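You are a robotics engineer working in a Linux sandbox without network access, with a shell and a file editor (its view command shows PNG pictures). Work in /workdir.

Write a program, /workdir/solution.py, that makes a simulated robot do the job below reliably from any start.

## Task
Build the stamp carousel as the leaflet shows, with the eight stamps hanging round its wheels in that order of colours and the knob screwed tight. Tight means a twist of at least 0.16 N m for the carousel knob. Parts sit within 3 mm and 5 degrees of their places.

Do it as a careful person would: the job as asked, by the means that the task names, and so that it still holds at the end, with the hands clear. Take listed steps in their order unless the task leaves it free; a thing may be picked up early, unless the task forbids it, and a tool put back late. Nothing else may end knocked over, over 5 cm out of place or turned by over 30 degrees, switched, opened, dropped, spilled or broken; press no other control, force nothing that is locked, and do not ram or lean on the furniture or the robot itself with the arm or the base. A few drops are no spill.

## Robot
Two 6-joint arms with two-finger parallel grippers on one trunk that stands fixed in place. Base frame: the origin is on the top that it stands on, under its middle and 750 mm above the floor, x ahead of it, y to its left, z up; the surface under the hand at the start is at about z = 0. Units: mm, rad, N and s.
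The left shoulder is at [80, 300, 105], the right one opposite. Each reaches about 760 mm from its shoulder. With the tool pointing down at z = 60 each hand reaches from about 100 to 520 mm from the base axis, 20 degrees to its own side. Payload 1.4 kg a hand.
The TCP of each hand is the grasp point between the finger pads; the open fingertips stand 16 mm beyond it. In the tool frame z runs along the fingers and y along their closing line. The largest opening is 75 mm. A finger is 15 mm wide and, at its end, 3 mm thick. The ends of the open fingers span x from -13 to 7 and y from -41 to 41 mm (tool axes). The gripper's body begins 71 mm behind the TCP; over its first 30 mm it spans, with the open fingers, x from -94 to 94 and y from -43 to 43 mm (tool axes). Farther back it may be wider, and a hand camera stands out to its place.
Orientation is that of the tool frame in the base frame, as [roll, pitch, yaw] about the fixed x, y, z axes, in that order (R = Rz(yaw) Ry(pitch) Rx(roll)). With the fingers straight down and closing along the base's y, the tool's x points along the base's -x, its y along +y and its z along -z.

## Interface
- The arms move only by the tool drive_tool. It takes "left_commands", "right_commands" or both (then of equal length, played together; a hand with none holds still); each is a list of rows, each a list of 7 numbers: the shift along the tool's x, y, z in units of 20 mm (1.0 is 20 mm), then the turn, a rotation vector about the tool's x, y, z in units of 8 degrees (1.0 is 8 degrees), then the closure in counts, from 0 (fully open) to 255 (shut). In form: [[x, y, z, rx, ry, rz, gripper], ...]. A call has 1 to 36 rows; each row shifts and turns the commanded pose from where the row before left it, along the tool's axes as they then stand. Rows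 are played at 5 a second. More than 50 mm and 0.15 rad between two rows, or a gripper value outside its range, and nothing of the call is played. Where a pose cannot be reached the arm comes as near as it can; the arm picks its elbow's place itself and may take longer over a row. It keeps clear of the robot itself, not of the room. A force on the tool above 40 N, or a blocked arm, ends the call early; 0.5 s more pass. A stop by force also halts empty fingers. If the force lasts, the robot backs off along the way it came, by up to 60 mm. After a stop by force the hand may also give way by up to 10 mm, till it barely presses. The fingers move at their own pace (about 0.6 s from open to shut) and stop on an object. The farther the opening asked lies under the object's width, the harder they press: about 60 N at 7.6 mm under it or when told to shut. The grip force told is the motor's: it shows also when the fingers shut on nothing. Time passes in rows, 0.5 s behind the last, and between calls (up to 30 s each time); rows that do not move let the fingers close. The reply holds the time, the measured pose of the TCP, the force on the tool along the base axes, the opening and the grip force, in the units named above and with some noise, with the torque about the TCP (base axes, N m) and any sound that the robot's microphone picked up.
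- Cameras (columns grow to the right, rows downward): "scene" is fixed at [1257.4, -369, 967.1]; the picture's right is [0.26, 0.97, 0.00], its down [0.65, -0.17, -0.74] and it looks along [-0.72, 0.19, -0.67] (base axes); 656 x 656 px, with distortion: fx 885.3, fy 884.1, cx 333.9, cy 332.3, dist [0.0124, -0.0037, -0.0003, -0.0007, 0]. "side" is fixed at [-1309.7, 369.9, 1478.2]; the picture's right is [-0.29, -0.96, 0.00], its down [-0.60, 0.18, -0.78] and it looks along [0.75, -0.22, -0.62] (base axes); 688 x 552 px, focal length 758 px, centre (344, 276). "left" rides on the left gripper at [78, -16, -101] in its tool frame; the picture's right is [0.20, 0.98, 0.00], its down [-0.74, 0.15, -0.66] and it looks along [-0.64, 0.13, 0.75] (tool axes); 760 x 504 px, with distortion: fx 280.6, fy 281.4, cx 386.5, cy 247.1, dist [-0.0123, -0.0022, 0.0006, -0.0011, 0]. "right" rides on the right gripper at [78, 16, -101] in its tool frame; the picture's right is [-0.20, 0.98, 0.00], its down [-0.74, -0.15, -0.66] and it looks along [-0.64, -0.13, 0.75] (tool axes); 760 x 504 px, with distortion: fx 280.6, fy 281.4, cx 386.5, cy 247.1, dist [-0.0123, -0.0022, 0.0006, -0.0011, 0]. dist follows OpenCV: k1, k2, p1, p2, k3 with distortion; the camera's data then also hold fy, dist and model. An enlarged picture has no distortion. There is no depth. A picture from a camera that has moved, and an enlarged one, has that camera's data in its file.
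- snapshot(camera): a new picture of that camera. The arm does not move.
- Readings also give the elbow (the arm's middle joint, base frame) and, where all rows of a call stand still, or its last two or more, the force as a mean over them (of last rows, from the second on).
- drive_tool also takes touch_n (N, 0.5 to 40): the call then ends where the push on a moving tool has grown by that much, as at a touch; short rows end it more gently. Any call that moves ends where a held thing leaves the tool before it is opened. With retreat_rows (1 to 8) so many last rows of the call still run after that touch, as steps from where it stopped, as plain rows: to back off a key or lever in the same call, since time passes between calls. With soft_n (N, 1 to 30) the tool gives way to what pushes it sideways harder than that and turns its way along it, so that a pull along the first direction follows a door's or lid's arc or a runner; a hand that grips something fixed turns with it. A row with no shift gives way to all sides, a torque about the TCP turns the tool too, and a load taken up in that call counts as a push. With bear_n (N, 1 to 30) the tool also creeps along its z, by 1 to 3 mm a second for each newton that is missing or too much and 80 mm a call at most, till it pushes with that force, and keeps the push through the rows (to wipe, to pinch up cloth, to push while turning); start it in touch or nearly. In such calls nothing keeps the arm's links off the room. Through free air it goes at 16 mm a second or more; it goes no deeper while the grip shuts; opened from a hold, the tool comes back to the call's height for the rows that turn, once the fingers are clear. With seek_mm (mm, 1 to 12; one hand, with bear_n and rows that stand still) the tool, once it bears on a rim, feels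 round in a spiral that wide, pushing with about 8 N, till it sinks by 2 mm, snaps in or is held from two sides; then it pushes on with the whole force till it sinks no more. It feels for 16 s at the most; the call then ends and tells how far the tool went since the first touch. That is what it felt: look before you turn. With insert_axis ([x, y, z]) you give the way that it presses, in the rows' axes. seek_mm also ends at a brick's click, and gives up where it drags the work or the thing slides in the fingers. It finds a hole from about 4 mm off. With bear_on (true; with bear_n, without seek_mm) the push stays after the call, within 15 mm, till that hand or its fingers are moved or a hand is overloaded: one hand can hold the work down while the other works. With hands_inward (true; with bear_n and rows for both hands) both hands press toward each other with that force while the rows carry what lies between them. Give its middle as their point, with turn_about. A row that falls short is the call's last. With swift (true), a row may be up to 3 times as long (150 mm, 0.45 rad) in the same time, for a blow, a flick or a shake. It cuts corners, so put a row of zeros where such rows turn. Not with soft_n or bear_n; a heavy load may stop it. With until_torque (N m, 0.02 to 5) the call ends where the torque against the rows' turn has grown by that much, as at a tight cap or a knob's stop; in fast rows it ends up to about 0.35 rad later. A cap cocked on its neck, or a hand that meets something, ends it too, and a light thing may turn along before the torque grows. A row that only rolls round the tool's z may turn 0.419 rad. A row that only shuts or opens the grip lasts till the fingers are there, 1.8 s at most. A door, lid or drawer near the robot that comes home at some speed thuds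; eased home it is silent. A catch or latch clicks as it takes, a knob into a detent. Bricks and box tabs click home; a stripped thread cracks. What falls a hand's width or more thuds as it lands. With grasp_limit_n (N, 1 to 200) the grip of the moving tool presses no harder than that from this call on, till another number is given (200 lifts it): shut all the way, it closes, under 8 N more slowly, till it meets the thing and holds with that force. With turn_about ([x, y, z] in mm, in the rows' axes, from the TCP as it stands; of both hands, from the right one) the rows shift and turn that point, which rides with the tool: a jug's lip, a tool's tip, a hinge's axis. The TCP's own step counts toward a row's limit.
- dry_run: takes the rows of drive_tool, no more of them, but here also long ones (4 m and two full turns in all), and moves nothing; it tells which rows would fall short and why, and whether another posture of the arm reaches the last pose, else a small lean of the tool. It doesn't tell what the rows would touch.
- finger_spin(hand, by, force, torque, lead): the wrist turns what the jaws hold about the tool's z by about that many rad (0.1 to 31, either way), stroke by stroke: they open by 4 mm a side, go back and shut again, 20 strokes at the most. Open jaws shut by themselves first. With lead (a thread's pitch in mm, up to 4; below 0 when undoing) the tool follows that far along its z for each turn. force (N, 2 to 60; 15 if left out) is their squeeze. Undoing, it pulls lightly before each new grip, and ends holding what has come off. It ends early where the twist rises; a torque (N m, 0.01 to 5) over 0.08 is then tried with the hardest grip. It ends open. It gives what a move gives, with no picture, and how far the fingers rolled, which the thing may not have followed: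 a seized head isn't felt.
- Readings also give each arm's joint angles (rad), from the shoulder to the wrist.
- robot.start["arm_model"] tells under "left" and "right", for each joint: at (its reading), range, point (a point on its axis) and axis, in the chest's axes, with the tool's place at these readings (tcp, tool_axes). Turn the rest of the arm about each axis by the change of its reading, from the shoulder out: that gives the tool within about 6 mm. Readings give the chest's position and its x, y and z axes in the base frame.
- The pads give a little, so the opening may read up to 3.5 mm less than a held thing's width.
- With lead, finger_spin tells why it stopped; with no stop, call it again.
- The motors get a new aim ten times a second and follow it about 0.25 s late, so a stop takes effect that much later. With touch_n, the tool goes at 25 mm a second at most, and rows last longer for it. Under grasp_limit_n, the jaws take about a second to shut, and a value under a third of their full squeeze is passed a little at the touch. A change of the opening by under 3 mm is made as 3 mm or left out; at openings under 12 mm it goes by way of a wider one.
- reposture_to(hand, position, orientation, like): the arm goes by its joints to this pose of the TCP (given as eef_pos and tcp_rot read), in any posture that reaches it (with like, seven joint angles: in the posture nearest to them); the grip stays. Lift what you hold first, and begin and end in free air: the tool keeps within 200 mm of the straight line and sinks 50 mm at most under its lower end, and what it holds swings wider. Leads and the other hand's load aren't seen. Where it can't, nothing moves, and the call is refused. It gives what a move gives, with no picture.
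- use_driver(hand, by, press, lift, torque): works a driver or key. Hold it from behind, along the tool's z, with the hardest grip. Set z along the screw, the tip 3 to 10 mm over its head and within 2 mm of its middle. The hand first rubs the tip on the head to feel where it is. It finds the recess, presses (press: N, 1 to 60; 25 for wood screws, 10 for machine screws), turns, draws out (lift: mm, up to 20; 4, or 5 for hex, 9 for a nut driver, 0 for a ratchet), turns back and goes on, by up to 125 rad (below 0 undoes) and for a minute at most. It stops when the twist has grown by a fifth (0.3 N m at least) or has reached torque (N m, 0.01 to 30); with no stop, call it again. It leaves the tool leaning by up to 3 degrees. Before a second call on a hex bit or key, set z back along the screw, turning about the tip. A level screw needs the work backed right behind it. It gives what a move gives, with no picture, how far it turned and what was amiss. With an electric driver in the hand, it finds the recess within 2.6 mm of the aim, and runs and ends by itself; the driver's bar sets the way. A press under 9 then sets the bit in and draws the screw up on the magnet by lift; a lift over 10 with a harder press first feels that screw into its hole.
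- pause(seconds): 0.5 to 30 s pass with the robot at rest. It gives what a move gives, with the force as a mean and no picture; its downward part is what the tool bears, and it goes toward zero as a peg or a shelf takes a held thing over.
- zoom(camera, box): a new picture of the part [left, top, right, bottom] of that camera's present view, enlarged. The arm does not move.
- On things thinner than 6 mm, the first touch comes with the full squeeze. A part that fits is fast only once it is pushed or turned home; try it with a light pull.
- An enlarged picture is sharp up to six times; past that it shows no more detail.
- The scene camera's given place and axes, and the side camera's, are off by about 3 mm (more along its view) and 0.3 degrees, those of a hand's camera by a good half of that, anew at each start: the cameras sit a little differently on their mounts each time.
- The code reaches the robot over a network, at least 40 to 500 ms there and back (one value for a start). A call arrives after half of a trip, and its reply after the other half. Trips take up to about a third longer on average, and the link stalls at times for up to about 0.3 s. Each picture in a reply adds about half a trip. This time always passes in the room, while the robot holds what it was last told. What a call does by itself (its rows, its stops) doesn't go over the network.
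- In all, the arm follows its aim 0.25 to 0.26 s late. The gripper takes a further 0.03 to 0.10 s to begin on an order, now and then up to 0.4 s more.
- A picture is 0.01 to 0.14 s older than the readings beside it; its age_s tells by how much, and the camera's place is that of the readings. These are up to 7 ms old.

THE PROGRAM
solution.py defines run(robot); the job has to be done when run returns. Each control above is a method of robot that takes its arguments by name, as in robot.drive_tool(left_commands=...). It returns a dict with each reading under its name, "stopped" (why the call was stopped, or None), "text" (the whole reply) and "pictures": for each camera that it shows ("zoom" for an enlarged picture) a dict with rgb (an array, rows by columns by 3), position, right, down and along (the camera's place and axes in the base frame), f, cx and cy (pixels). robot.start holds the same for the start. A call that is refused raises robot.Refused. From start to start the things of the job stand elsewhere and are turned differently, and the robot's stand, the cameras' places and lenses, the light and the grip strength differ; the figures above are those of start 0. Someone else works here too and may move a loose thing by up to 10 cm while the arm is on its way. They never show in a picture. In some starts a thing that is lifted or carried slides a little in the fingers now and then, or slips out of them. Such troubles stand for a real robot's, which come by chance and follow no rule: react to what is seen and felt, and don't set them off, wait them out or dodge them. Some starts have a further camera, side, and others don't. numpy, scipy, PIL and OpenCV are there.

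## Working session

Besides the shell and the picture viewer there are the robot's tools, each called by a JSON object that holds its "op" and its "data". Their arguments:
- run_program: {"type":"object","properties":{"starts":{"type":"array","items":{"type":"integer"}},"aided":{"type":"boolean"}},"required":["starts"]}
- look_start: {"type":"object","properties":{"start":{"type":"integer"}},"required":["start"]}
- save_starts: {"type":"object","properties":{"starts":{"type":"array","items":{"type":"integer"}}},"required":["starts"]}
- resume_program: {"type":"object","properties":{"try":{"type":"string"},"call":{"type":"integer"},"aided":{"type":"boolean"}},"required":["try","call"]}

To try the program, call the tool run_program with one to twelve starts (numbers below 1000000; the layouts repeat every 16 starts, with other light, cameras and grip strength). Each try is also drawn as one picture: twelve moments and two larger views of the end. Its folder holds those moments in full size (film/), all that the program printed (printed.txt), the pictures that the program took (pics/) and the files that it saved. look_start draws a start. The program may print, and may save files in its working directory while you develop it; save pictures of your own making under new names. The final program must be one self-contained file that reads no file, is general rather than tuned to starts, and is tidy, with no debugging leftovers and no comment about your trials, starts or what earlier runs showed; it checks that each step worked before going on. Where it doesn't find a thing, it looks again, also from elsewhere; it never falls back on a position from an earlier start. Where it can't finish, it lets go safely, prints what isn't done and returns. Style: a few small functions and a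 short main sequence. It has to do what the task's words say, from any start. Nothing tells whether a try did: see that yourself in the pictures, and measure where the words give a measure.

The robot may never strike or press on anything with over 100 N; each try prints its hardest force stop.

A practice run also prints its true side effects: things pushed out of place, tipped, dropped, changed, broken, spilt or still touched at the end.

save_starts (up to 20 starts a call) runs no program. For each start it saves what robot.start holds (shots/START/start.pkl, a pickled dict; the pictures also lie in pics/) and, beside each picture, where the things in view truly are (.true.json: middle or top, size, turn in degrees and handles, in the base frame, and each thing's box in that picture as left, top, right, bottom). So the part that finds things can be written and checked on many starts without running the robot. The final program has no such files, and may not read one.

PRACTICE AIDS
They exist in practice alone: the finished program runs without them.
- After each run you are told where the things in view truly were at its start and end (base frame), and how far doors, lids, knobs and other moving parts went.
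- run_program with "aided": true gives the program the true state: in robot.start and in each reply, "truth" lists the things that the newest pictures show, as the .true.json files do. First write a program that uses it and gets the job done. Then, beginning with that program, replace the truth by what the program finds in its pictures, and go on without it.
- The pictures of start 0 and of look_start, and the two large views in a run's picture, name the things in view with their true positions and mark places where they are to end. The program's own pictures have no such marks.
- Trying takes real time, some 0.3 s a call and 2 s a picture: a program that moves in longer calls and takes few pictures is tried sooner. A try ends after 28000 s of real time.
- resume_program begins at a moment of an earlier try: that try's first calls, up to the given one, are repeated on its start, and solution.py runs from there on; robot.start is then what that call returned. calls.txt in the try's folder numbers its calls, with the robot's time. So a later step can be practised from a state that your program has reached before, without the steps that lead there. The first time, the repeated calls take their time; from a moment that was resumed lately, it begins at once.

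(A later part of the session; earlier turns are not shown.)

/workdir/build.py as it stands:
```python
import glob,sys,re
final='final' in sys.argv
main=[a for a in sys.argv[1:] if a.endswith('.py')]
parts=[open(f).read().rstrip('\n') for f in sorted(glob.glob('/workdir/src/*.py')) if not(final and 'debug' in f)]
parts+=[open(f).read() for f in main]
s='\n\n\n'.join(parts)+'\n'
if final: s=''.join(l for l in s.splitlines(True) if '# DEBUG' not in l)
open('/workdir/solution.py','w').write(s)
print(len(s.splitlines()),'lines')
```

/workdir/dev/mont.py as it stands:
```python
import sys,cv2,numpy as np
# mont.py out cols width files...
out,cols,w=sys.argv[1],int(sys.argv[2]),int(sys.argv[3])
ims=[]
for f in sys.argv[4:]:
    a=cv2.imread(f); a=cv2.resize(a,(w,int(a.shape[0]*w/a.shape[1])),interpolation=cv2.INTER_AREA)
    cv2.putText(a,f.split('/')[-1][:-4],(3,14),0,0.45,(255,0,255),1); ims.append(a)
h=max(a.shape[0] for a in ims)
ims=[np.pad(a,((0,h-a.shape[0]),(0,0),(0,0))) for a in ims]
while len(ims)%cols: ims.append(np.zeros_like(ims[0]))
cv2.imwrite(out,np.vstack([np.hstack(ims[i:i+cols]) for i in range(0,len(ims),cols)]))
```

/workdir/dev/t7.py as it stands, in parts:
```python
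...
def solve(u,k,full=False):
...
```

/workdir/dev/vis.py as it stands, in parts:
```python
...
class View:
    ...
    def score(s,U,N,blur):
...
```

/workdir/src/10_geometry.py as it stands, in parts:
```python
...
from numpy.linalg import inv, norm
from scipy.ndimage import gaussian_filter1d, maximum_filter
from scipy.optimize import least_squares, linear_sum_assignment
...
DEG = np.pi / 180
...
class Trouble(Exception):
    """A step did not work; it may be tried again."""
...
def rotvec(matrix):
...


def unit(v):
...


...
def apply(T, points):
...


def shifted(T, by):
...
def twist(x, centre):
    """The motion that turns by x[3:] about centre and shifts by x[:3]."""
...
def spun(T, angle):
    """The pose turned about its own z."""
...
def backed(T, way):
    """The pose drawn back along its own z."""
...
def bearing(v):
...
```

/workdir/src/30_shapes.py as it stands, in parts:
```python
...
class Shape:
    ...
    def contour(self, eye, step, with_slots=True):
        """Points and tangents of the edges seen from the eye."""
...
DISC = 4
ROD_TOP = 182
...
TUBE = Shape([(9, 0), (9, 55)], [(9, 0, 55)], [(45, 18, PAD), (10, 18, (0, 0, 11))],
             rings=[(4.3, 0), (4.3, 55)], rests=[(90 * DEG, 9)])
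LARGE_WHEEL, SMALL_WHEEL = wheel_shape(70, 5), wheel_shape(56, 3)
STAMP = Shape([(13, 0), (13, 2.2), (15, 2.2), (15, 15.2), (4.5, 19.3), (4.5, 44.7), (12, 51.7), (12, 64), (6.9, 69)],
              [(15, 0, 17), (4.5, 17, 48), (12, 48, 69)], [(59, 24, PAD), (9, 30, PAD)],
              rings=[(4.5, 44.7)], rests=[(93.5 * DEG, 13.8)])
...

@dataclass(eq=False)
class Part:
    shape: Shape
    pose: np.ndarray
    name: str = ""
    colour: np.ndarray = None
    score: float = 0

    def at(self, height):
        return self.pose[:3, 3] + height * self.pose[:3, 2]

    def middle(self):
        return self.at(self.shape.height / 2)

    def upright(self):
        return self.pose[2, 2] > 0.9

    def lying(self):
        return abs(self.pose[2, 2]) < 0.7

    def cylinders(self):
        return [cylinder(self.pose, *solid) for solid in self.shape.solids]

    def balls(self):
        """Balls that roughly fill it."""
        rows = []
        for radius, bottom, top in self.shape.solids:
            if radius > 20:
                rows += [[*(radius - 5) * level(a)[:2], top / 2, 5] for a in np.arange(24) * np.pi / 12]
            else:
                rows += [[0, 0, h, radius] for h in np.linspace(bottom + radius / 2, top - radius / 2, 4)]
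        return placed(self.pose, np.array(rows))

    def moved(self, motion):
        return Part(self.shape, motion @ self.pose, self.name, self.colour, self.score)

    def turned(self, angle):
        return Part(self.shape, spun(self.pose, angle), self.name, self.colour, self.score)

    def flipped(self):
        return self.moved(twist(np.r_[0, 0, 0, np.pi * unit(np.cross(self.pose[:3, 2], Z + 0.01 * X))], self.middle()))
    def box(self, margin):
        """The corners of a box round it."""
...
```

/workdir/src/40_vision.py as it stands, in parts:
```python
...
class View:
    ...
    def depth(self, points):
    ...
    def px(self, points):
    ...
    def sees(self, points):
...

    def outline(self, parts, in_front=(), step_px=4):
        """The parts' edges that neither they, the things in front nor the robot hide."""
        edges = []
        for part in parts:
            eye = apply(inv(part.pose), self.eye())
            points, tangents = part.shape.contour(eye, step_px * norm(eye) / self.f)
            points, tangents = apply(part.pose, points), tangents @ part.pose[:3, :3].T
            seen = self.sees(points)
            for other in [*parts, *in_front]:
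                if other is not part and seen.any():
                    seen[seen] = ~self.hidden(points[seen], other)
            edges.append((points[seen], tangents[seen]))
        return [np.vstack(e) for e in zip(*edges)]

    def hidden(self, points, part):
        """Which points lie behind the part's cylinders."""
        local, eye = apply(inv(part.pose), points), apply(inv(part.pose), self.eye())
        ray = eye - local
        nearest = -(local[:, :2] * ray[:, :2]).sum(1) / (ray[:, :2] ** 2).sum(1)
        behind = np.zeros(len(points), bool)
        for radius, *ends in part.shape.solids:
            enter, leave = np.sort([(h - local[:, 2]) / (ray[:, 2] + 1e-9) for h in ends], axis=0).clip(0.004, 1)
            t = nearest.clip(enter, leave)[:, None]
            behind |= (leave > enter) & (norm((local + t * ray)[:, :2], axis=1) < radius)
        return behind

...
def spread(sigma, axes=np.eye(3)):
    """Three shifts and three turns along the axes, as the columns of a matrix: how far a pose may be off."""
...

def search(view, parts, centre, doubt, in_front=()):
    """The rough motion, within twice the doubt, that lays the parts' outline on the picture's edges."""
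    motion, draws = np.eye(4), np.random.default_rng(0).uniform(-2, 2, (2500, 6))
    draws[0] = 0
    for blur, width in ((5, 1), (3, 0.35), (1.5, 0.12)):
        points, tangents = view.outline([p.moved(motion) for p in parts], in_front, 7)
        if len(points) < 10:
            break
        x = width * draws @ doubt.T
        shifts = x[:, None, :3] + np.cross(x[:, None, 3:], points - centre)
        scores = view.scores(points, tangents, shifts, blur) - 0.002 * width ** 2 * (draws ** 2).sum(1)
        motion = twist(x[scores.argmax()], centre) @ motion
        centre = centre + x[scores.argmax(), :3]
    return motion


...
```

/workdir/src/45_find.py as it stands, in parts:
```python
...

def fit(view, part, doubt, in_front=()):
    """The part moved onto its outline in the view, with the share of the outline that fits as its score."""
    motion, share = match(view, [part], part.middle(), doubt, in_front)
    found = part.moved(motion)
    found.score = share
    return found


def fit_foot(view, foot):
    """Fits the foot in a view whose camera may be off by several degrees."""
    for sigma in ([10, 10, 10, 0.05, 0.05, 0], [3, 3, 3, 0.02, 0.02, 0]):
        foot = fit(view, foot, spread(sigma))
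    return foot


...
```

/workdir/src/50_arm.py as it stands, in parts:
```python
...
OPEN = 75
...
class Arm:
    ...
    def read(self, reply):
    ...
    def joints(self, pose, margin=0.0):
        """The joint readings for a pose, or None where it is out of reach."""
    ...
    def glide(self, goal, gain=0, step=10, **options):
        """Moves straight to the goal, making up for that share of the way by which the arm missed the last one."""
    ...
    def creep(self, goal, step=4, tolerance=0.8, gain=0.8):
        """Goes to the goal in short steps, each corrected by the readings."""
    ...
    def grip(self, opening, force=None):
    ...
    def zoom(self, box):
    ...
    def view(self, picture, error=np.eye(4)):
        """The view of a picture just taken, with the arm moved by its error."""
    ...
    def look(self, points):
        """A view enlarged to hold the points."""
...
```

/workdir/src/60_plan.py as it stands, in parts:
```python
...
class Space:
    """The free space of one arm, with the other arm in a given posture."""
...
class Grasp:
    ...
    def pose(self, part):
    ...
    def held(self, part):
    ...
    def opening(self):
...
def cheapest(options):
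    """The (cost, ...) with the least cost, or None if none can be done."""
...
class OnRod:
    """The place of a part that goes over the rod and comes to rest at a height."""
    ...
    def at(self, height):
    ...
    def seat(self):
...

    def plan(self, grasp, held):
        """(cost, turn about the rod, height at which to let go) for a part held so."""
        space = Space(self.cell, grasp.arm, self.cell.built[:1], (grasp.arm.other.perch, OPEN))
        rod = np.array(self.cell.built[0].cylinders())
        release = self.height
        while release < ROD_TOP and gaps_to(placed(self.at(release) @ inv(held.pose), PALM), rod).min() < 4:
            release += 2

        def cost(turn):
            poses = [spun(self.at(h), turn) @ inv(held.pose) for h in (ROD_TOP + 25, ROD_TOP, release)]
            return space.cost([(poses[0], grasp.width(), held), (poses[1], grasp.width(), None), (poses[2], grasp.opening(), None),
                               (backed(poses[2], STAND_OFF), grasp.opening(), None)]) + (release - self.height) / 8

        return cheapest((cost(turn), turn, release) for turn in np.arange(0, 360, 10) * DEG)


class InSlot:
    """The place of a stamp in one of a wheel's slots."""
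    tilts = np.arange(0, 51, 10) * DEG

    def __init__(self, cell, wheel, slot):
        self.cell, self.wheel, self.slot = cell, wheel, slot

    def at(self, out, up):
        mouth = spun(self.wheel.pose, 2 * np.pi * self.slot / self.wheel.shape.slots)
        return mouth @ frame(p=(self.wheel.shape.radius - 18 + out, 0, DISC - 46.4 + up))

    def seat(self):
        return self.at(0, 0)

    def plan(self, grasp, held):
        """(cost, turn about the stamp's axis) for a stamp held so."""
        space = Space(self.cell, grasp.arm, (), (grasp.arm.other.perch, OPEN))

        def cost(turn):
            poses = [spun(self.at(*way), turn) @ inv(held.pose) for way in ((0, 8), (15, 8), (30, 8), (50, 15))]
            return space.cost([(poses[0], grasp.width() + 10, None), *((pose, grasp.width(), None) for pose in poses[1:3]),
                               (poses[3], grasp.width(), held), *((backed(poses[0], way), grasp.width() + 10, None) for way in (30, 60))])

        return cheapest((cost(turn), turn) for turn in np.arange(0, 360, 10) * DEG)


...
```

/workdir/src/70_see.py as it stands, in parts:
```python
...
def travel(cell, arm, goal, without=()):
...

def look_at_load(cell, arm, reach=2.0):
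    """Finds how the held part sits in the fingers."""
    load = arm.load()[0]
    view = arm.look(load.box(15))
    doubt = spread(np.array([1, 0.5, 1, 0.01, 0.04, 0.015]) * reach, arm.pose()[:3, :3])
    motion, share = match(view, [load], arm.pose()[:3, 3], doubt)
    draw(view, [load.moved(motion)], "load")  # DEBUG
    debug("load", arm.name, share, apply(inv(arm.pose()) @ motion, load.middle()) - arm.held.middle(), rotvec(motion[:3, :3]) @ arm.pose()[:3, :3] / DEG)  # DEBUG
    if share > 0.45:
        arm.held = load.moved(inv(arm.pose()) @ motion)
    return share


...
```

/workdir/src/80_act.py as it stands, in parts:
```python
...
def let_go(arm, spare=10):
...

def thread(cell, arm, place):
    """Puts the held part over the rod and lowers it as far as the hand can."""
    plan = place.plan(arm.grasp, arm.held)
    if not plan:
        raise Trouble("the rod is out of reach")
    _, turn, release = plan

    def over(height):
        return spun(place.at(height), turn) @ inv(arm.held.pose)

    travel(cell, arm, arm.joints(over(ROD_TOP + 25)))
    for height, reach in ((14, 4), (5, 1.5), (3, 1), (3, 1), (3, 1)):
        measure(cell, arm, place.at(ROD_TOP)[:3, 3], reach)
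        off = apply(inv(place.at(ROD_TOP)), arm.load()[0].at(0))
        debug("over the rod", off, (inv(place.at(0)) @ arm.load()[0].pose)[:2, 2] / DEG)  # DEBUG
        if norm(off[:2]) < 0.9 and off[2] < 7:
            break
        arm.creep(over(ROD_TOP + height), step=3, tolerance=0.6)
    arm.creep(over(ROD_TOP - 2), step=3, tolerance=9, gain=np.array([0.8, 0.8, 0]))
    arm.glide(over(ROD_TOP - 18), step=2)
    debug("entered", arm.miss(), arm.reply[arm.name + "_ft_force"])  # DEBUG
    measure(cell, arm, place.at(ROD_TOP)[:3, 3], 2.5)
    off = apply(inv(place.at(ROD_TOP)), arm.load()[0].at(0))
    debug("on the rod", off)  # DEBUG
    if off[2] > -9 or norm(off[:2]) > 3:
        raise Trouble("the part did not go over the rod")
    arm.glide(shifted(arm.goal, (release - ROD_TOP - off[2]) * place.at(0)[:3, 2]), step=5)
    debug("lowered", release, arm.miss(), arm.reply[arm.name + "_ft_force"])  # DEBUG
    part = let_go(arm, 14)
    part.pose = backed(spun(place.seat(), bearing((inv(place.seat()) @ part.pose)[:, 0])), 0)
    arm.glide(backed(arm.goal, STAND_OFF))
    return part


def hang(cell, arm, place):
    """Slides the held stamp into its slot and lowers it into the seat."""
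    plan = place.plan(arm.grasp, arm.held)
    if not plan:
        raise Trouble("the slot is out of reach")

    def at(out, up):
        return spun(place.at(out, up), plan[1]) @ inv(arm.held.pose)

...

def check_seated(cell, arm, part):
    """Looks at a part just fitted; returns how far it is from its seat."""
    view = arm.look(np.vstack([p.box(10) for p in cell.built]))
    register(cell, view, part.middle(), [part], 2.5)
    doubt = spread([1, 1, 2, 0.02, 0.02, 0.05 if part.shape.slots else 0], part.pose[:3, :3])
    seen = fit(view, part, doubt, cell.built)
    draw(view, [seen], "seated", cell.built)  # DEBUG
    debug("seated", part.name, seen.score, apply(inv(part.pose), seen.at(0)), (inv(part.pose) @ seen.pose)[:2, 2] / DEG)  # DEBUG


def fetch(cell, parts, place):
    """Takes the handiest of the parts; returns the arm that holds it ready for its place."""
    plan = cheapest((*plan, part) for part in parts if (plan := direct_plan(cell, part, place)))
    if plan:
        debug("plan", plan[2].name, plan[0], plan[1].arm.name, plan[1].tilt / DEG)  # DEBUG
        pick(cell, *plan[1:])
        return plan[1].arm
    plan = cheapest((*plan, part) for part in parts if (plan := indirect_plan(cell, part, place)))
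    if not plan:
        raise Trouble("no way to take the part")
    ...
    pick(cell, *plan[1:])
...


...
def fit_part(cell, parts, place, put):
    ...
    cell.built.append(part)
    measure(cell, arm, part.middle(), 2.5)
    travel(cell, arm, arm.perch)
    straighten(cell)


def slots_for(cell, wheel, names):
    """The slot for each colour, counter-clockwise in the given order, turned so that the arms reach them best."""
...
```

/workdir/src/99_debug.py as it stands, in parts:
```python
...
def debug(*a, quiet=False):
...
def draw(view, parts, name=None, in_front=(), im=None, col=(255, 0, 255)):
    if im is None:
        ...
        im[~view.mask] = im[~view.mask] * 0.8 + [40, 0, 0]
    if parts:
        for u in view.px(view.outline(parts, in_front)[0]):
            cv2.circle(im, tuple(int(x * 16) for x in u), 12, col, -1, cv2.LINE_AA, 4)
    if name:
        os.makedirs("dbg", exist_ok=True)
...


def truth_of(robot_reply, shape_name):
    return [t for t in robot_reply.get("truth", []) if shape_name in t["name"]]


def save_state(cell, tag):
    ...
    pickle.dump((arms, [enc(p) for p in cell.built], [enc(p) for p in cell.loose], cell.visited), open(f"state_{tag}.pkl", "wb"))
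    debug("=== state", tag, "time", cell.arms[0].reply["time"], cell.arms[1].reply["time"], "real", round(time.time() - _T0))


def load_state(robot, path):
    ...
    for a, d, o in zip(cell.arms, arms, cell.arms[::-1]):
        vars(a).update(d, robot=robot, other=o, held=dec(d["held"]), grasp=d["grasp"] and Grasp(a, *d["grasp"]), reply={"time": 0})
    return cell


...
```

{"op": "resume_program", "data": {"try": "013_start3", "call": 118, "aided": true}}

```text
start 3: the program crashed; ended at 152 s after 1 calls; force stops 0; side effects: sc spacer low is still touched; picture: runs/014_start3/film.png
truly, at the start (base frame, mm): carousel foot middle [339.0, -49.0, 91.0], turned -143.0 degrees; spacer tube middle [141.0, 8.0, 36.0], turned 114.0 degrees; large stamp wheel middle [253.0, 147.0, 19.0], turned -45.0 degrees; urgent stamp middle [455.0, -228.0, 43.0], turned -44.0 degrees; shipped stamp middle [173.0, -25.0, 43.0], turned -45.0 degrees; checked stamp middle [456.0, -320.0, 43.0], turned -44.0 degrees; draft stamp middle [62.0, 145.0, 35.0], turned -60.0 degrees; void stamp middle [163.0, 89.0, 43.0], turned 83.0 degrees; spacer tube middle [527.0, -340.0, 36.0], turned -44.0 degrees; small stamp wheel middle [599.0, -131.0, 19.0], turned 41.0 degrees; filed stamp middle [219.0, 21.0, 43.0], turned -45.0 degrees; received stamp middle [409.0, -274.0, 43.0], turned -44.0 degrees; export stamp middle [655.0, -234.0, 43.0], turned -9.0 degrees; carousel knob middle [595.0, -280.0, 20.0], turned -44.0 degrees; tape roll middle [403.0, 382.0, 24.0], turned -135.0 degrees; right stamp board middle [533.0, -241.0, 12.0], turned -44.0 degrees
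truly, at the end (base frame, mm): carousel foot middle [339.0, -49.0, 91.0], turned -143.0 degrees; spacer tube middle [340.0, -50.0, 201.0], turned 153.0 degrees; large stamp wheel middle [253.0, 147.0, 19.0], turned -45.0 degrees; urgent stamp middle [455.0, -228.0, 43.0], turned -44.0 degrees; shipped stamp middle [173.0, -25.0, 43.0], turned -45.0 degrees; checked stamp middle [456.0, -320.0, 43.0], turned -44.0 degrees; draft stamp middle [62.0, 145.0, 35.0], turned -60.0 degrees; void stamp middle [163.0, 89.0, 43.0], turned 83.0 degrees; spacer tube middle [527.0, -340.0, 36.0], turned -44.0 degrees; small stamp wheel middle [599.0, -131.0, 19.0], turned 41.0 degrees; filed stamp middle [219.0, 21.0, 43.0], turned -45.0 degrees; received stamp middle [409.0, -274.0, 43.0], turned -44.0 degrees; export stamp middle [655.0, -234.0, 43.0], turned -9.0 degrees; carousel knob middle [595.0, -280.0, 20.0], turned -44.0 degrees; left stamp board middle [205.0, 99.0, 12.0], turned -45.0 degrees; stamp carousel leaflet middle [580.0, 141.0, 133.0], turned -45.0 degrees
[{'name': 'carousel foot', 'centre': [339.0, -49.0, 91.0], 'size': [120.0, 120.0, 182.0], 'yaw': -143.0, 'tilt': 0, 'foot_top_z': [0.0, 182.0]}]
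Traceback (most recent call last):
  File "solution.py", line 1523, in run
    tr("a0")
    ~~^^^^^^
  File "solution.py", line 1521, in tr
    print(tag, [(t["name"], t.get("middle", t.get("top")), t["size"], t.get("turn")) for t in p.get("truth", []) if "foot" in t["name"] or "tube" in t["name"] and t.get("middle", t.get("top"))[0] < 400], arm.pose()[:3, 3], arm.reply["left_ft_force"], arm.reply["text"].count("sound"))
                                                                                                                                                                   ~~~~~~~~~~~~~~~~~~~~~~~~~~~~~^^^
TypeError: 'NoneType' object is not subscriptable
```

```bash
cd /workdir && python3 - <<'EOF'
s=open('src/99_debug.py').read()
s=s.replace('''def truth_of(robot_reply, shape_name):
    return [t for t in robot_reply.get("truth", []) if shape_name in t["name"]]
''','''def near_foot(reply):
    """The truth of what is on or near the carousel."""
    ts = reply.get("truth") or []
    foot = [t for t in ts if "foot" in t["name"]]
    return " ".join(f"{t['name'].split()[0]}{[int(v) for v in t['centre']]}t{t.get('tilt')}y{t['yaw']:.0f}" for t in ts if foot and norm(np.subtract(t["centre"], foot[0]["centre"])[:2]) < 110 and "board" not in t["name"])


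class Counted:
    """The robot, with its calls counted and its newest truth kept."""

    def __init__(self, robot, first=0):
        self.robot, self.start, self.calls, self.last = robot, robot.start, first, robot.start
        self.Refused = robot.Refused

    def __getattr__(self, name):
        def call(**kw):
            self.calls += 1
            reply = getattr(self.robot, name)(**kw)
            if reply.get("pictures"):
                self.last = reply
            if name == "drive_tool":
                for line in reply["text"].splitlines():
                    if "sound" in line or "heard" in line or "microphone" in line:
                        debug("SOUND", self.calls, line)
            return reply
        return call
''')
s=s.replace('''debug("=== state", tag, "time",''','''debug("=== state", tag, "call", getattr(robot, "calls", None), "time",''')
s=s.replace('''reply={"time": 0})
''','''reply={"time": 0})
''')
open('src/99_debug.py','w').write(s)
EOF
cat > dev/e1.py <<'EOF'
def run(robot):
    robot = Counted(robot, 118)
    cell = load_state(robot, "/workdir/runs/013_start3/state_survey.pkl")
    arm = cell.arms[0]
    for a in cell.arms:
        a.read(robot.start); a.aim = a.q; a.goal = a.pose()
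    arm.opening = 0
    def tr(tag):
        p = robot.zoom(camera="right", box=[370, 120, 497, 204])
        cv2.imwrite(f"{tag}.jpg", p["pictures"]["zoom"]["rgb"][..., ::-1])
        debug(tag, near_foot(p), arm.pose()[:3, 3], arm.reply["left_ft_force"], arm.gap)
    tr("a0")
    arm.glide(shifted(arm.goal, 8 * Z), step=3)
    tr("a1")
    arm.grip(21)
    debug(arm.reply["text"][-300:])
    tr("a2")
    arm.grip(21)
    tr("a3")
EOF
python3 build.py dev/e1.py
```

```text
1555 lines
```

{"op": "resume_program", "data": {"try": "013_start3", "call": 118, "aided": true}}

```text
start 3: the program ran to its end; ended at 156 s after 7 calls; force stops 0; side effects: none; picture: runs/015_start3/film.png
truly, at the start (base frame, mm): carousel foot middle [339.0, -49.0, 91.0], turned -143.0 degrees; spacer tube middle [141.0, 8.0, 36.0], turned 114.0 degrees; large stamp wheel middle [253.0, 147.0, 19.0], turned -45.0 degrees; urgent stamp middle [455.0, -228.0, 43.0], turned -44.0 degrees; shipped stamp middle [173.0, -25.0, 43.0], turned -45.0 degrees; checked stamp middle [456.0, -320.0, 43.0], turned -44.0 degrees; draft stamp middle [62.0, 145.0, 35.0], turned -60.0 degrees; void stamp middle [163.0, 89.0, 43.0], turned 83.0 degrees; spacer tube middle [527.0, -340.0, 36.0], turned -44.0 degrees; small stamp wheel middle [599.0, -131.0, 19.0], turned 41.0 degrees; filed stamp middle [219.0, 21.0, 43.0], turned -45.0 degrees; received stamp middle [409.0, -274.0, 43.0], turned -44.0 degrees; export stamp middle [655.0, -234.0, 43.0], turned -9.0 degrees; carousel knob middle [595.0, -280.0, 20.0], turned -44.0 degrees; tape roll middle [403.0, 382.0, 24.0], turned -135.0 degrees; right stamp board middle [533.0, -241.0, 12.0], turned -44.0 degrees
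truly, at the end (base frame, mm): carousel foot middle [339.0, -49.0, 91.0], turned -143.0 degrees; spacer tube middle [339.0, -50.0, 46.0], turned -179.0 degrees; large stamp wheel middle [253.0, 147.0, 19.0], turned -45.0 degrees; urgent stamp middle [455.0, -228.0, 43.0], turned -44.0 degrees; shipped stamp middle [173.0, -25.0, 43.0], turned -45.0 degrees; checked stamp middle [456.0, -320.0, 43.0], turned -44.0 degrees; draft stamp middle [62.0, 145.0, 35.0], turned -60.0 degrees; void stamp middle [163.0, 89.0, 43.0], turned 83.0 degrees; spacer tube middle [527.0, -340.0, 36.0], turned -44.0 degrees; small stamp wheel middle [599.0, -131.0, 19.0], turned 41.0 degrees; filed stamp middle [219.0, 21.0, 43.0], turned -45.0 degrees; received stamp middle [409.0, -274.0, 43.0], turned -44.0 degrees; export stamp middle [655.0, -234.0, 43.0], turned -9.0 degrees; carousel knob middle [595.0, -280.0, 20.0], turned -44.0 degrees; left stamp board middle [205.0, 99.0, 12.0], turned -45.0 degrees; stamp carousel leaflet middle [580.0, 141.0, 133.0], turned -45.0 degrees
```

```bash
cd /workdir && cat runs/015_start3/debug.txt; cat runs/015_start3/printed.txt | tail -3; python3 dev/mont.py /tmp/m.jpg 2 700 runs/015_start3/a?.jpg
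```

```text
a0 carousel[339, -49, 91]t0y-143 spacer[340, -50, 201]t5y153 [339.05 -47.01 225.67] [-0.5, 0.7, 3.9] 16.8
a1 carousel[339, -49, 91]t0y-143 spacer[340, -50, 201]t5y153 [339.44 -46.8  225.58] [-0.7, 0.2, -1.2] 16.8
gap: 75.0
right_gripper_force: 0.0
right_joint angles: [0.737, -0.733, 0.0, 1.782, 1.424, 1.564, 0.003]
right_elbow: [-55.9, -405.1, 301.1]
left joints allow a turn about the tool's z of: [1.92, -2.094]
chest position: [0.1, 0.0, 104.9]
chest axes: [[1.0, 0.0, 0.0], [0.0, 1.0, 0.0], [0.0, 0.0, 1.0]]
a2 carousel[339, -49, 91]t0y-143 spacer[339, -50, 46]t0y-179 [339.73 -46.31 225.59] [-1.6, -0.3, -0.4] 20.7
a3 carousel[339, -49, 91]t0y-143 spacer[339, -50, 46]t0y-179 [339.73 -46.31 225.59] [-0.6, 1.7, -0.6] 20.7
```

View /tmp/m.jpg

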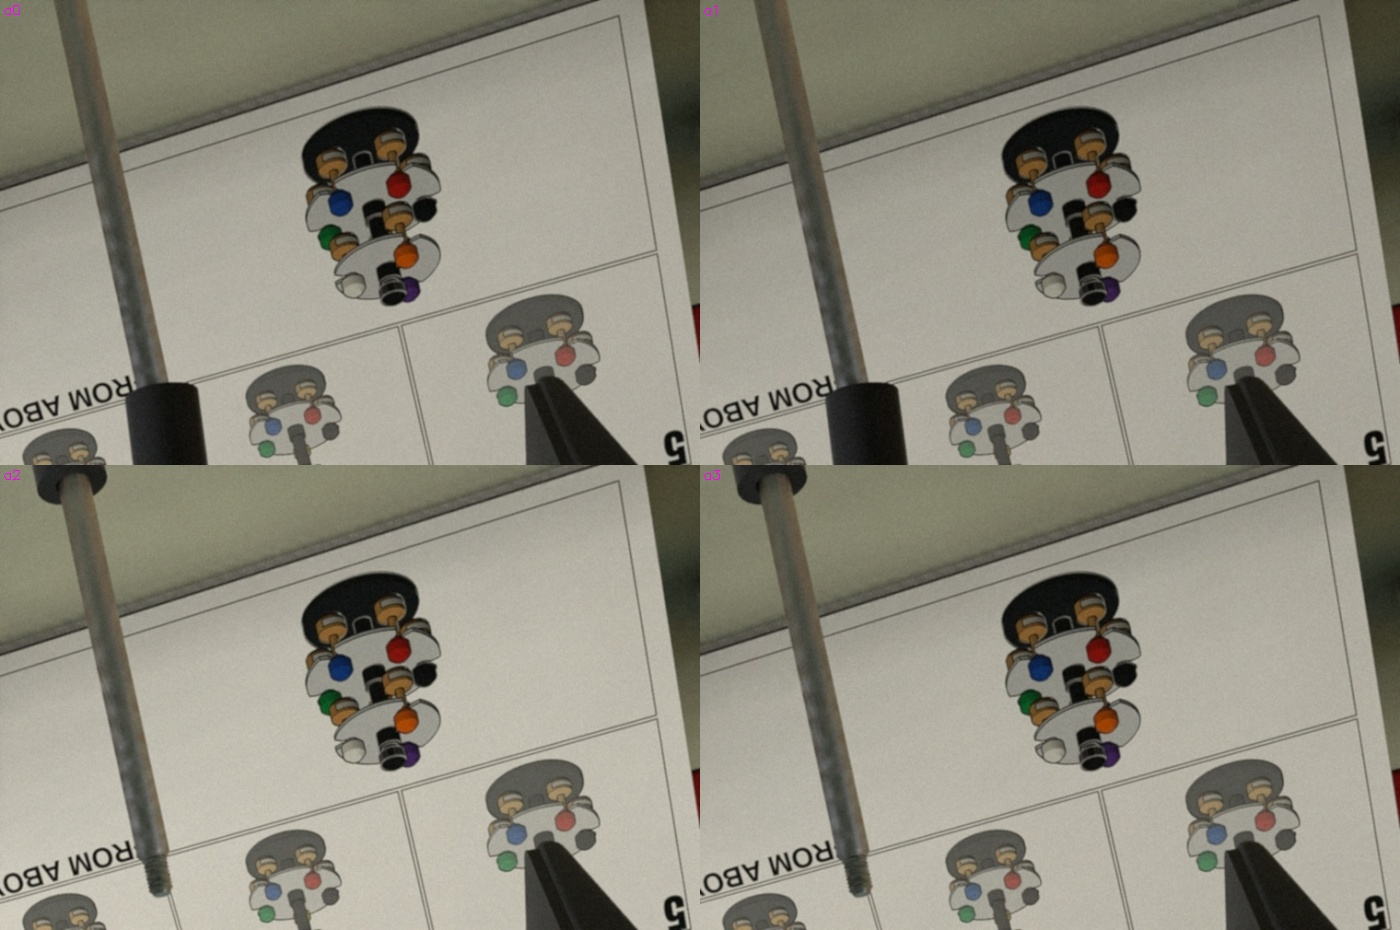

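```bash
cd /workdir && cp -r src /tmp/src_bak1 && python3 - <<'EOF'
s=open('src/40_vision.py').read()
i=s.index('def search(view, parts')
s=s[:i]+'''@dataclass(eq=False)
class Freedom:
    """How some parts may be off together, in all views or in one: about a centre, by the columns of the doubt."""
    parts: list
    centre: np.ndarray
    doubt: np.ndarray
    view: View = None
    x = np.zeros(6)

    def moves(self, part, view):
        return part in self.parts and self.view in (None, view)


class Fit:
    """Lays the outlines of parts on the edges in pictures, as far as their freedoms allow."""

    def __init__(self, parts, in_front=()):
        self.parts, self.in_front, self.freedoms, self.hits = list(parts), list(in_front), [], {}

    def free(self, *args):
        freedom = Freedom(*args)
        self.freedoms = sorted([*self.freedoms, freedom], key=lambda f: (f.view is not None, len(f.parts)))
        return freedom

    def motion(self, part, view=None, first=0):
        motion = np.eye(4)
        for freedom in self.freedoms[first:]:
            if freedom.moves(part, view):
                motion = twist(freedom.x, freedom.centre) @ motion
        return motion

    def placed(self, part, view=None):
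        return part.moved(self.motion(part, view))

    def pivot(self, freedom, view):
        return apply(self.motion(freedom.parts[0], view, self.freedoms.index(freedom)), freedom.centre)

    def outlines(self, view, parts, step_px):
        """For each of the parts, its edges in the view."""
        placed_now = {part: self.placed(part, view) for part in self.parts}
        return [view.outline(placed_now[part], [*placed_now.values(), *self.in_front], step_px) for part in parts]

    def search(self, view, freedom):
        """Sets a freedom roughly, within twice its doubt."""
        draws = np.random.default_rng(0).uniform(-2, 2, (2500 if np.sum(norm(freedom.doubt, axis=0) > 1e-5) > 1 else 100, 6))
        draws[0] = 0
        for blur, width in ((5, 1), (3, 0.35), (1.5, 0.12)):
            points, tangents = (np.vstack(e) for e in zip(*self.outlines(view, freedom.parts, 7)))
            if len(points) >= 10:
                some = slice(None, None, len(points) // 300 + 1)
                x = width * draws @ freedom.doubt.T
                shifts = x[:, None, :3] + np.cross(x[:, None, 3:], points[some] - self.pivot(freedom, view))
                scores = view.scores(points[some], tangents[some], shifts, blur) - 0.002 * width ** 2 * (draws ** 2).sum(1)
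                freedom.x = freedom.x + x[scores.argmax()]

    def equations(self, view, part, points, tangents, reach):
        """For each point: how the freedoms move it across its edge, how a wider part does, its misfit and weight."""
        pixels, normals = view.px(points), view.normals(points, tangents)
        slack = 1 + 0.15 * view.f / norm(points - view.eye(), axis=1).mean()
        G = np.stack([((view.px(points + 0.01 * e) - pixels) * normals).sum(1) * 100 for e in (X, Y, Z)], 1) / slack
        J = [f.moves(part, view) * np.c_[G, np.cross(points - self.pivot(f, view), G)] @ f.doubt for f in self.freedoms]
        pose = self.placed(part, view).pose
        outward = unit(apply(inv(pose), points) * [1, 1, 0] + 1e-9) @ pose[:3, :3].T
        way, weight = view.edges(pixels, normals, reach * slack)
        return np.hstack(J), 0.15 * (G * outward).sum(1, keepdims=True), way / slack, weight

    def align(self, views):
        """Sets all freedoms finely. A part may look a little wider than it is, so widths say little about depth."""
        for reach in (5, 3, 2, 2):
            blocks = {(view, part): self.equations(view, part, *edges, reach) for view in views
                      for part, edges in zip(self.parts, self.outlines(view, self.parts, 4)) if len(edges[0]) > 3}
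            if not blocks:
                return
            J, wider, way, weight = zip(*blocks.values())
            J, way, weight = np.c_[np.vstack(J), block_diag(*wider)], np.concatenate(way), np.concatenate(weight)
            x = np.r_[np.ravel([np.linalg.solve(f.doubt, f.x) for f in self.freedoms]), np.zeros(len(blocks))]
            step = 0 * x
            for scale in np.maximum(reach / np.array([1.5, 2, 3, 3]), 1.2):
                w = weight / (1 + ((way - J @ step) / scale) ** 2) ** 2
                step = np.linalg.solve(J.T @ (J * w[:, None]) + np.eye(len(x)), J.T @ (w * way) - x)
            for i, freedom in enumerate(self.freedoms):
                freedom.x = freedom.x + freedom.doubt @ step[6 * i:6 * i + 6]
        hits = (abs(way - J @ step) < 1) & (weight > 0.2)
        self.hits = dict(zip(blocks, np.split(hits, np.cumsum([len(w) for w in wider]))))

    def share(self, parts, view=None):
        """The share of these parts' outline that lies on edges, in one view or in all."""
        hits = np.concatenate([[], *(h for (v, p), h in self.hits.items() if p in parts and view in (None, v))])
        return hits.sum() / max(len(hits), 16)


def fit(view, part, doubt, in_front=(), centre=None):
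    """The part moved onto its outline in the view, with the share of the outline that fits as its score."""
    fitting = Fit([part], in_front)
    fitting.search(view, fitting.free([part], part.middle() if centre is None else centre, doubt))
    fitting.align([view])
    found = fitting.placed(part)
    found.score = fitting.share([part])
    return found
'''
a=s.index('    def outline(self, parts'); b=s.index('    def hidden(self')
s=s[:a]+'''    def outline(self, part, others, step_px):
        """The part's edges that neither itself, the others nor the robot hide."""
        eye = apply(inv(part.pose), self.eye())
        points, tangents = part.shape.contour(eye, step_px * norm(eye) / self.f)
        points, tangents = apply(part.pose, points), tangents @ part.pose[:3, :3].T
        seen = self.sees(points)
        for other in others:
            if other is not part and seen.any():
                seen[seen] = ~self.hidden(points[seen], other)
        return points[seen], tangents[seen]

'''+s[b:]
open('src/40_vision.py','w').write(s)
s=open('src/45_find.py').read()
a=s.index('def fit(view, part'); b=s.index('def fit_foot')
s=s[:a]+s[b:]
open('src/45_find.py','w').write(s)
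s=open('src/10_geometry.py').read()
s=s.replace('from scipy.ndimage','from scipy.linalg import block_diag\nfrom scipy.ndimage')
open('src/10_geometry.py','w').write(s)
s=open('src/99_debug.py').read()
s=s.replace('''    if parts:
        for u in view.px(view.outline(parts, in_front)[0]):
            cv2.circle(im, tuple(int(x * 16) for x in u), 12, col, -1, cv2.LINE_AA, 4)
''','''    for part in parts:
        for u in view.px(view.outline(part, [*parts, *in_front], 5)[0]) if part else ():
            cv2.circle(im, tuple(int(x * 16) for x in u), 12, col, -1, cv2.LINE_AA, 4)
''')
open('src/99_debug.py','w').write(s)
EOF
cat dev/off.py dev/t10.py; ls runs/013_start3/pics | head -8; ls runs/013_start3/pics | wc -l
```

```text
import sys,glob,json,os
os.environ['OMP_NUM_THREADS']=os.environ['OPENBLAS_NUM_THREADS']='1'
for f in sorted(glob.glob('/workdir/src/*.py')): exec(compile(open(f).read(),f,'exec'))
cv2.setNumThreads(1)
NAMES=dict(void='black',draft='yellow',checked='green',shipped='blue',urgent='red',export='purple',received='white',filed='orange')
def true_parts(things):
    out=[]
    for t in things:
        n=t['name']; sh={'carousel foot':FOOT,'spacer tube':TUBE,'large stamp wheel':LARGE_WHEEL,'small stamp wheel':SMALL_WHEEL,'carousel knob':KNOB}.get(n,STAMP if n.endswith('stamp') else None)
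        if sh is None: continue
        R=rot((t['yaw']-90*bool(sh.slots))*DEG*Z)@rot(-t['tilt']*DEG*X)
        out.append(Part(sh,frame(R,t['centre']-R[:,2]*sh.height/2),NAMES.get(n.split()[0],n)))
    return out
def layout(s):
    th={}
    for f in glob.glob(f'/workdir/shots/{s%16}/pics/*.true.json'):
        for t in json.load(open(f))['things']: th[(t['name'],tuple(t['centre']))]=t
    return true_parts(th.values())
class Fake:
    def __init__(s,st): s.start=st
    def zoom(s,camera,box): return {'pictures':{'zoom':s.start['pictures'][camera]}}
def load(run):
    st,log=pickle.load(open(run+'/log.pkl','rb'))
    for e in log: e['pic']['rgb']=cv2.imdecode(e['pic']['rgb'],1)
    arms={n:Arm(Fake(st),n) for n in SIDES}
    arms['left'].other,arms['right'].other=arms['right'],arms['left']
    return arms,log
def view_of(arms,e):
    for a,q in zip(arms.values(),e['qs']): a.q=q
    a=arms[e['arm']]; return a.view(e['pic'])
def sheet(ims,cols,w,out='/tmp/m.jpg'):
    ims=[cv2.resize(i,(w,int(i.shape[0]*w/i.shape[1])),interpolation=cv2.INTER_AREA) for i in ims]; h=max(i.shape[0] for i in ims)
    S=np.zeros((h*-(-len(ims)//cols),w*cols,3),np.uint8)
    for k,i in enumerate(ims): S[k//cols*h:k//cols*h+i.shape[0],k%cols*w:k%cols*w+w]=i
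    cv2.imwrite(out,S,[1,88])
def debug(*a,**k): pass
def calibrated(run):
    arms,log=load(run); obs=pickle.load(open('/workdir/dev/feet2.pkl','rb'))[run]
    place=calibrate(list(arms.values()),[(arms[n],qs[n=='right'],p) for n,qs,p,s in obs if s>.7])
    P=layout(int(run.split('start')[1])); F=[p for p in P if p.shape is FOOT][0]
    d=place-F.pose[:3,3]
    return [view_of(arms,e) for e in log if e['tag']=='survey'],[p.moved(frame(p=d)) for p in P]
RUNS=[r[:-8] for r in sorted(glob.glob('../runs/01[12]*/log.pkl'))]
def crop(v,p,parts=(),size=150,w=60):
    im=draw(v,list(parts)); u=v.px(p.middle()); r=w*v.f/v.depth(p.middle()); k=size/2/r
    return cv2.warpAffine(im,np.array([[-k,0,size/2+k*u[0]],[0,-k,size/2+k*u[1]]]),(size,size))
from off import *
import off
C=[]
def debug(*a,**k):
    if a[0]=='candidates': global last; last=np.sort(np.r_[last,a[3]])[::-1]
off.debug=debug
for run in RUNS[int(sys.argv[1])::2]:
    views,P=calibrated(run); t=time.time(); s=run[8:]
    for v in views: v.cover([p for p in P if p.shape is FOOT][0].cylinders())
    for sh,n in ((LARGE_WHEEL,1),(SMALL_WHEEL,1),(STAMP,8),(TUBE,2),(KNOB,1)):
        T=[p for p in P if p.shape is sh]; s+=' |'; last=[]
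        for f in find_parts(views,sh,n):
            p=min(T,key=lambda p:norm(p.middle()-f.middle())); a=np.arccos(np.clip(p.pose[:3,2]@f.pose[:3,2],-1,1))/DEG
            if sh.slots: a=((bearing(f.pose[:,0])-bearing(p.pose[:,0]))*sh.slots/DEG+180)%360/sh.slots-180/sh.slots
            s+=f" {f.score*100:.0f}:{norm(p.middle()-f.middle()):.0f}"+(f"({a:.0f}d)" if abs(a)>1 else '')
            if sh is STAMP: C.append((run,p.name,f.colour))
        s+=f" ~{np.r_[last,[0]*9][n]*100:.0f}"
    print(s,round(time.time()-t),flush=True)
pickle.dump(C,open('/tmp/col%s.pkl'%sys.argv[1],'wb'))
000_left.json
000_left.png
000_right.json
000_right.png
000_scene.json
000_scene.png
000_side.json
000_side.png
96
```

```bash
cd /workdir && python3 - <<'EOF'
s=open('src/70_see.py').read()
i=s.index('def look_at_load')
s=s[:i]+'''def play_in(arm, reach):
    """How far a part may have slid in the fingers."""
    return spread(np.array([1, 0.5, 1, 0.01, 0.04, 0.015]) * reach, arm.pose()[:3, :3])


def look_at_load(cell, arm, reach=2.0):
    """Finds how the held part sits in the fingers."""
    view = arm.look(arm.load()[0].box(15))
    seen = fit(view, arm.load()[0], play_in(arm, reach), centre=arm.pose()[:3, 3])
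    draw(view, [seen], "load")  # DEBUG
    debug("load", arm.name, seen.score, apply(inv(arm.pose()), seen.middle()) - arm.held.middle(), rotvec((seen.pose @ inv(arm.load()[0].pose))[:3, :3]) @ arm.pose()[:3, :3] / DEG)  # DEBUG
    if seen.score > 0.45:
        arm.held = seen.moved(inv(arm.pose()))
    return seen.score


def wheel_groups(cell):
    """Each wheel on the carousel with the stamps that hang on it."""
    return [[wheel] + [p for p in cell.built if p.shape is STAMP and abs(p.at(46)[2] - wheel.at(DISC)[2]) < 25]
            for wheel in cell.built if wheel.shape.slots]


def move_all(parts, motion):
    for part in parts:
        part.pose = motion @ part.pose


def measure(cell, arm, focus, reach=1.5, checked=None):
    """Finds the carousel and the held part as the arm sees them, with the other arm's camera as a second eye.

    Returns how far the part to be checked is from its place.
    """
    foot, load = cell.built[0], arm.load()
    points = np.vstack([*(p.box(10) for p in cell.built[1:] + load), foot.at(ROD_TOP + 10), foot.box(5)[::2]])
    own, second = arm.look(points), arm.other.look(points)
    fitting = Fit(cell.built + load)
    freedoms = [fitting.free(cell.built, focus, spread(np.array([1, 1, 1, 0.003, 0.003, 0]) * reach))]
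    freedoms += [fitting.free(group, foot.at(0), spread([0, 0, 0, 0, 0, 0.02 * reach], foot.pose[:3, :3]))
                 for group in wheel_groups(cell)]
    freedoms += [fitting.free(load, arm.pose()[:3, 3], play_in(arm, 0.4 * reach + 0.6))] if load else []
    for freedom in freedoms:
        fitting.search(own, freedom)
    fitting.search(second, fitting.free(cell.built + load, focus, spread([4, 4, 4, 0.012, 0.012, 0.012]), second))
    fitting.align([own, second])
    if fitting.share(cell.built, second) < 0.4:
        fitting.align([own])
    for view in (own, second): draw(view, [fitting.placed(p, view) for p in fitting.parts], "measure")  # DEBUG
    debug("measure", arm.name, np.array([fitting.share(ps, v) for ps in (cell.built, load) for v in (own, second)]), *(np.r_[f.x[:3], f.x[3:] / DEG].round(1) if norm(f.doubt[:3]) > 1e-4 else f.x[5:] / DEG for f in fitting.freedoms))  # DEBUG
    debug("   truth", near_foot(arm.robot.last))  # DEBUG
    if fitting.share(cell.built) < 0.45:
        raise Trouble("the carousel is not where it was")
    if load and fitting.share(load) < 0.4:
        raise Trouble("the part in the fingers is not to be made out")
    if load:
        arm.held = fitting.placed(load[0]).moved(inv(arm.pose()))
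    miss = 0
    if checked:
        own_way = fitting.free([checked], checked.middle(), spread([1.5, 1.5, 2, 0.03, 0.03, 0]))
        fitting.align([own, second])
        miss = norm(own_way.x[:3]) if fitting.share([checked]) > 0.45 else np.inf
        debug("   checked", fitting.share([checked], own), fitting.share([checked], second), own_way.x[:3], own_way.x[3:] / DEG)  # DEBUG
        own_way.x = np.zeros(6)
    for part in cell.built:
        part.pose = fitting.placed(part).pose
    return miss
'''
open('src/70_see.py','w').write(s)

s=open('src/60_plan.py').read()
a=s.index('    def plan(self, grasp, held):\n        """(cost, turn about the rod'); b=s.index('class InSlot')
s=s[:a]+'''    def plan(self, grasp, held):
        """(cost, turn about the rod) for a part held so."""
        space = Space(self.cell, grasp.arm, self.cell.built[:1], (grasp.arm.other.perch, OPEN))

        def cost(turn):
            high, low = (spun(self.at(h), turn) @ inv(held.pose) for h in (ROD_TOP + 25, ROD_TOP - 10))
            return space.cost([(high, grasp.width(), held), (low, grasp.opening(), None),
                               (backed(low, 50), grasp.opening(), None)]) + 4 * grasp.tilt

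        return cheapest((cost(turn), turn) for turn in np.arange(0, 360, 10) * DEG)


'''+s[b:]
open('src/60_plan.py','w').write(s)

s=open('src/80_act.py').read()
a=s.index('def thread('); b=s.index('def hang(')
s=s[:a]+'''def thread(cell, arm, place):
    """Puts the held part over the rod's threaded end, from where it slides down by itself."""
    plan = place.plan(arm.grasp, arm.held)
    if not plan:
        raise Trouble("the rod is out of reach")

    def over(height):
        return spun(place.at(ROD_TOP + height), plan[1]) @ inv(arm.held.pose)

    travel(cell, arm, arm.joints(over(25)))
    for reach in (4, *[1.5] * 9):
        measure(cell, arm, place.at(ROD_TOP)[:3, 3], reach)
        *aside, height = apply(inv(place.at(ROD_TOP)), arm.load()[0].at(0))
        debug("over the rod", np.array([*aside, height]), (inv(place.at(0)) @ arm.load()[0].pose)[:2, 2] / DEG)  # DEBUG
        if height < -5 and norm(aside) < 2.5:
            break
        if height < 8 and norm(aside) < (1.1 if height > -2 else 2.5):
            arm.creep(over(-8), step=3, tolerance=9, gain=np.array([0.8, 0.8, 0.3]))
        else:
            arm.creep(over(4), step=5, tolerance=0.7)
    else:
        raise Trouble("the part does not go over the rod")
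    part = let_go(arm, 4)
    part.pose = spun(place.seat(), bearing((inv(place.seat()) @ part.pose)[:, 0]))
    arm.grip(arm.grasp.opening())
    arm.glide(backed(arm.goal, 50))
    return part


'''+s[b:]
a=s.index('def check_seated('); b=s.index('def fetch(')
s=s[:a]+s[b:]
s=s.replace('''    measure(cell, arm, part.middle(), 2.5)
''','''    measure(cell, arm, part.middle(), 2.5, part)
''')
open('src/80_act.py','w').write(s)
EOF
cat > dev/main1.py <<'EOF'
def run(robot):
    robot = Counted(robot, 50)
    cell = load_state(robot, "/workdir/runs/013_start3/state_survey.pkl")
    try:
        for shape, height in ((TUBE, 16), (LARGE_WHEEL, 71)):
            fit_part(cell, [p for p in cell.loose if p.shape is shape], OnRod(cell, height), thread)
            save_state(cell, f"rod{height}")
        wheel = cell.built[-1]
        for name, slot in slots_for(cell, wheel, ("red", "blue", "green", "yellow", "black")).items():
            fit_part(cell, [p for p in cell.loose if p.name == name], InSlot(cell, wheel, slot), hang)
            save_state(cell, name)
    except Trouble as t:
        print("trouble", t)
EOF
python3 build.py dev/main1.py; cd dev; timeout 280 python3 t10.py 0 2>&1 | head -3
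```

```text
1573 lines
011_start0 | 97:6 ~29 | 96:2 ~27 | 95:7 94:7 94:4 93:4 93:3 92:5 84:7 89:2(170d) ~49 | 100:3 100:7 ~40 | 99:6 ~49 27
012_start1404 | 97:4 ~18 | 95:5 ~18 | 93:3 93:5 90:6 88:7 88:4 82:7 84:6(170d) 76:5 ~52 | 98:7 88:8 ~30 | 100:7 ~51 26
012_start1630 | 96:4 ~29 | 96:3 ~31 | 93:6 92:5 91:4 89:2 87:3 85:3 89:3(5d) 85:4(3d) ~59 | 100:3 100:7 ~44 | 98:6 ~52 27
```

{"op": "resume_program", "data": {"try": "013_start3", "call": 50, "aided": true}}

```text
start 3: the program ran to its end; ended at 471 s after 422 calls; force stops 0; side effects: none; picture: runs/016_start3/film.png
truly, at the start (base frame, mm): carousel foot middle [339.0, -49.0, 91.0], turned -143.0 degrees; spacer tube middle [141.0, 8.0, 36.0], turned 114.0 degrees; large stamp wheel middle [253.0, 147.0, 19.0], turned -45.0 degrees; urgent stamp middle [455.0, -228.0, 43.0], turned -44.0 degrees; shipped stamp middle [173.0, -25.0, 43.0], turned -45.0 degrees; checked stamp middle [456.0, -320.0, 43.0], turned -44.0 degrees; draft stamp middle [62.0, 145.0, 35.0], turned -60.0 degrees; void stamp middle [163.0, 89.0, 43.0], turned 83.0 degrees; spacer tube middle [527.0, -340.0, 36.0], turned -44.0 degrees; small stamp wheel middle [599.0, -131.0, 19.0], turned 41.0 degrees; filed stamp middle [219.0, 21.0, 43.0], turned -45.0 degrees; received stamp middle [409.0, -274.0, 43.0], turned -44.0 degrees; export stamp middle [655.0, -234.0, 43.0], turned -9.0 degrees; carousel knob middle [595.0, -280.0, 20.0], turned -44.0 degrees; tape roll middle [403.0, 382.0, 24.0], turned -135.0 degrees; right stamp board middle [533.0, -241.0, 12.0], turned -44.0 degrees
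truly, at the end (base frame, mm): carousel foot middle [339.0, -49.0, 91.0], turned -143.0 degrees; spacer tube middle [141.0, 8.0, 36.0], turned 114.0 degrees; large stamp wheel middle [339.0, -49.0, 84.0], turned -76.0 degrees; urgent stamp middle [388.0, -69.0, 65.0], turned -11.0 degrees; shipped stamp middle [373.0, -9.0, 65.0], turned -29.0 degrees; checked stamp middle [311.0, -4.0, 65.0], turned -47.0 degrees; draft stamp middle [288.0, -62.0, 65.0], turned -110.0 degrees; void stamp middle [335.0, -101.0, 65.0], turned 39.0 degrees; spacer tube middle [339.0, -49.0, 46.0], turned 62.0 degrees; small stamp wheel middle [599.0, -131.0, 19.0], turned 41.0 degrees; filed stamp middle [219.0, 21.0, 43.0], turned -45.0 degrees; received stamp middle [409.0, -274.0, 43.0], turned -44.0 degrees; export stamp middle [655.0, -234.0, 43.0], turned -9.0 degrees; carousel knob middle [595.0, -280.0, 20.0], turned -44.0 degrees; left stamp board middle [205.0, 99.0, 12.0], turned -45.0 degrees; tape roll middle [403.0, 382.0, 24.0], turned -135.0 degrees
```

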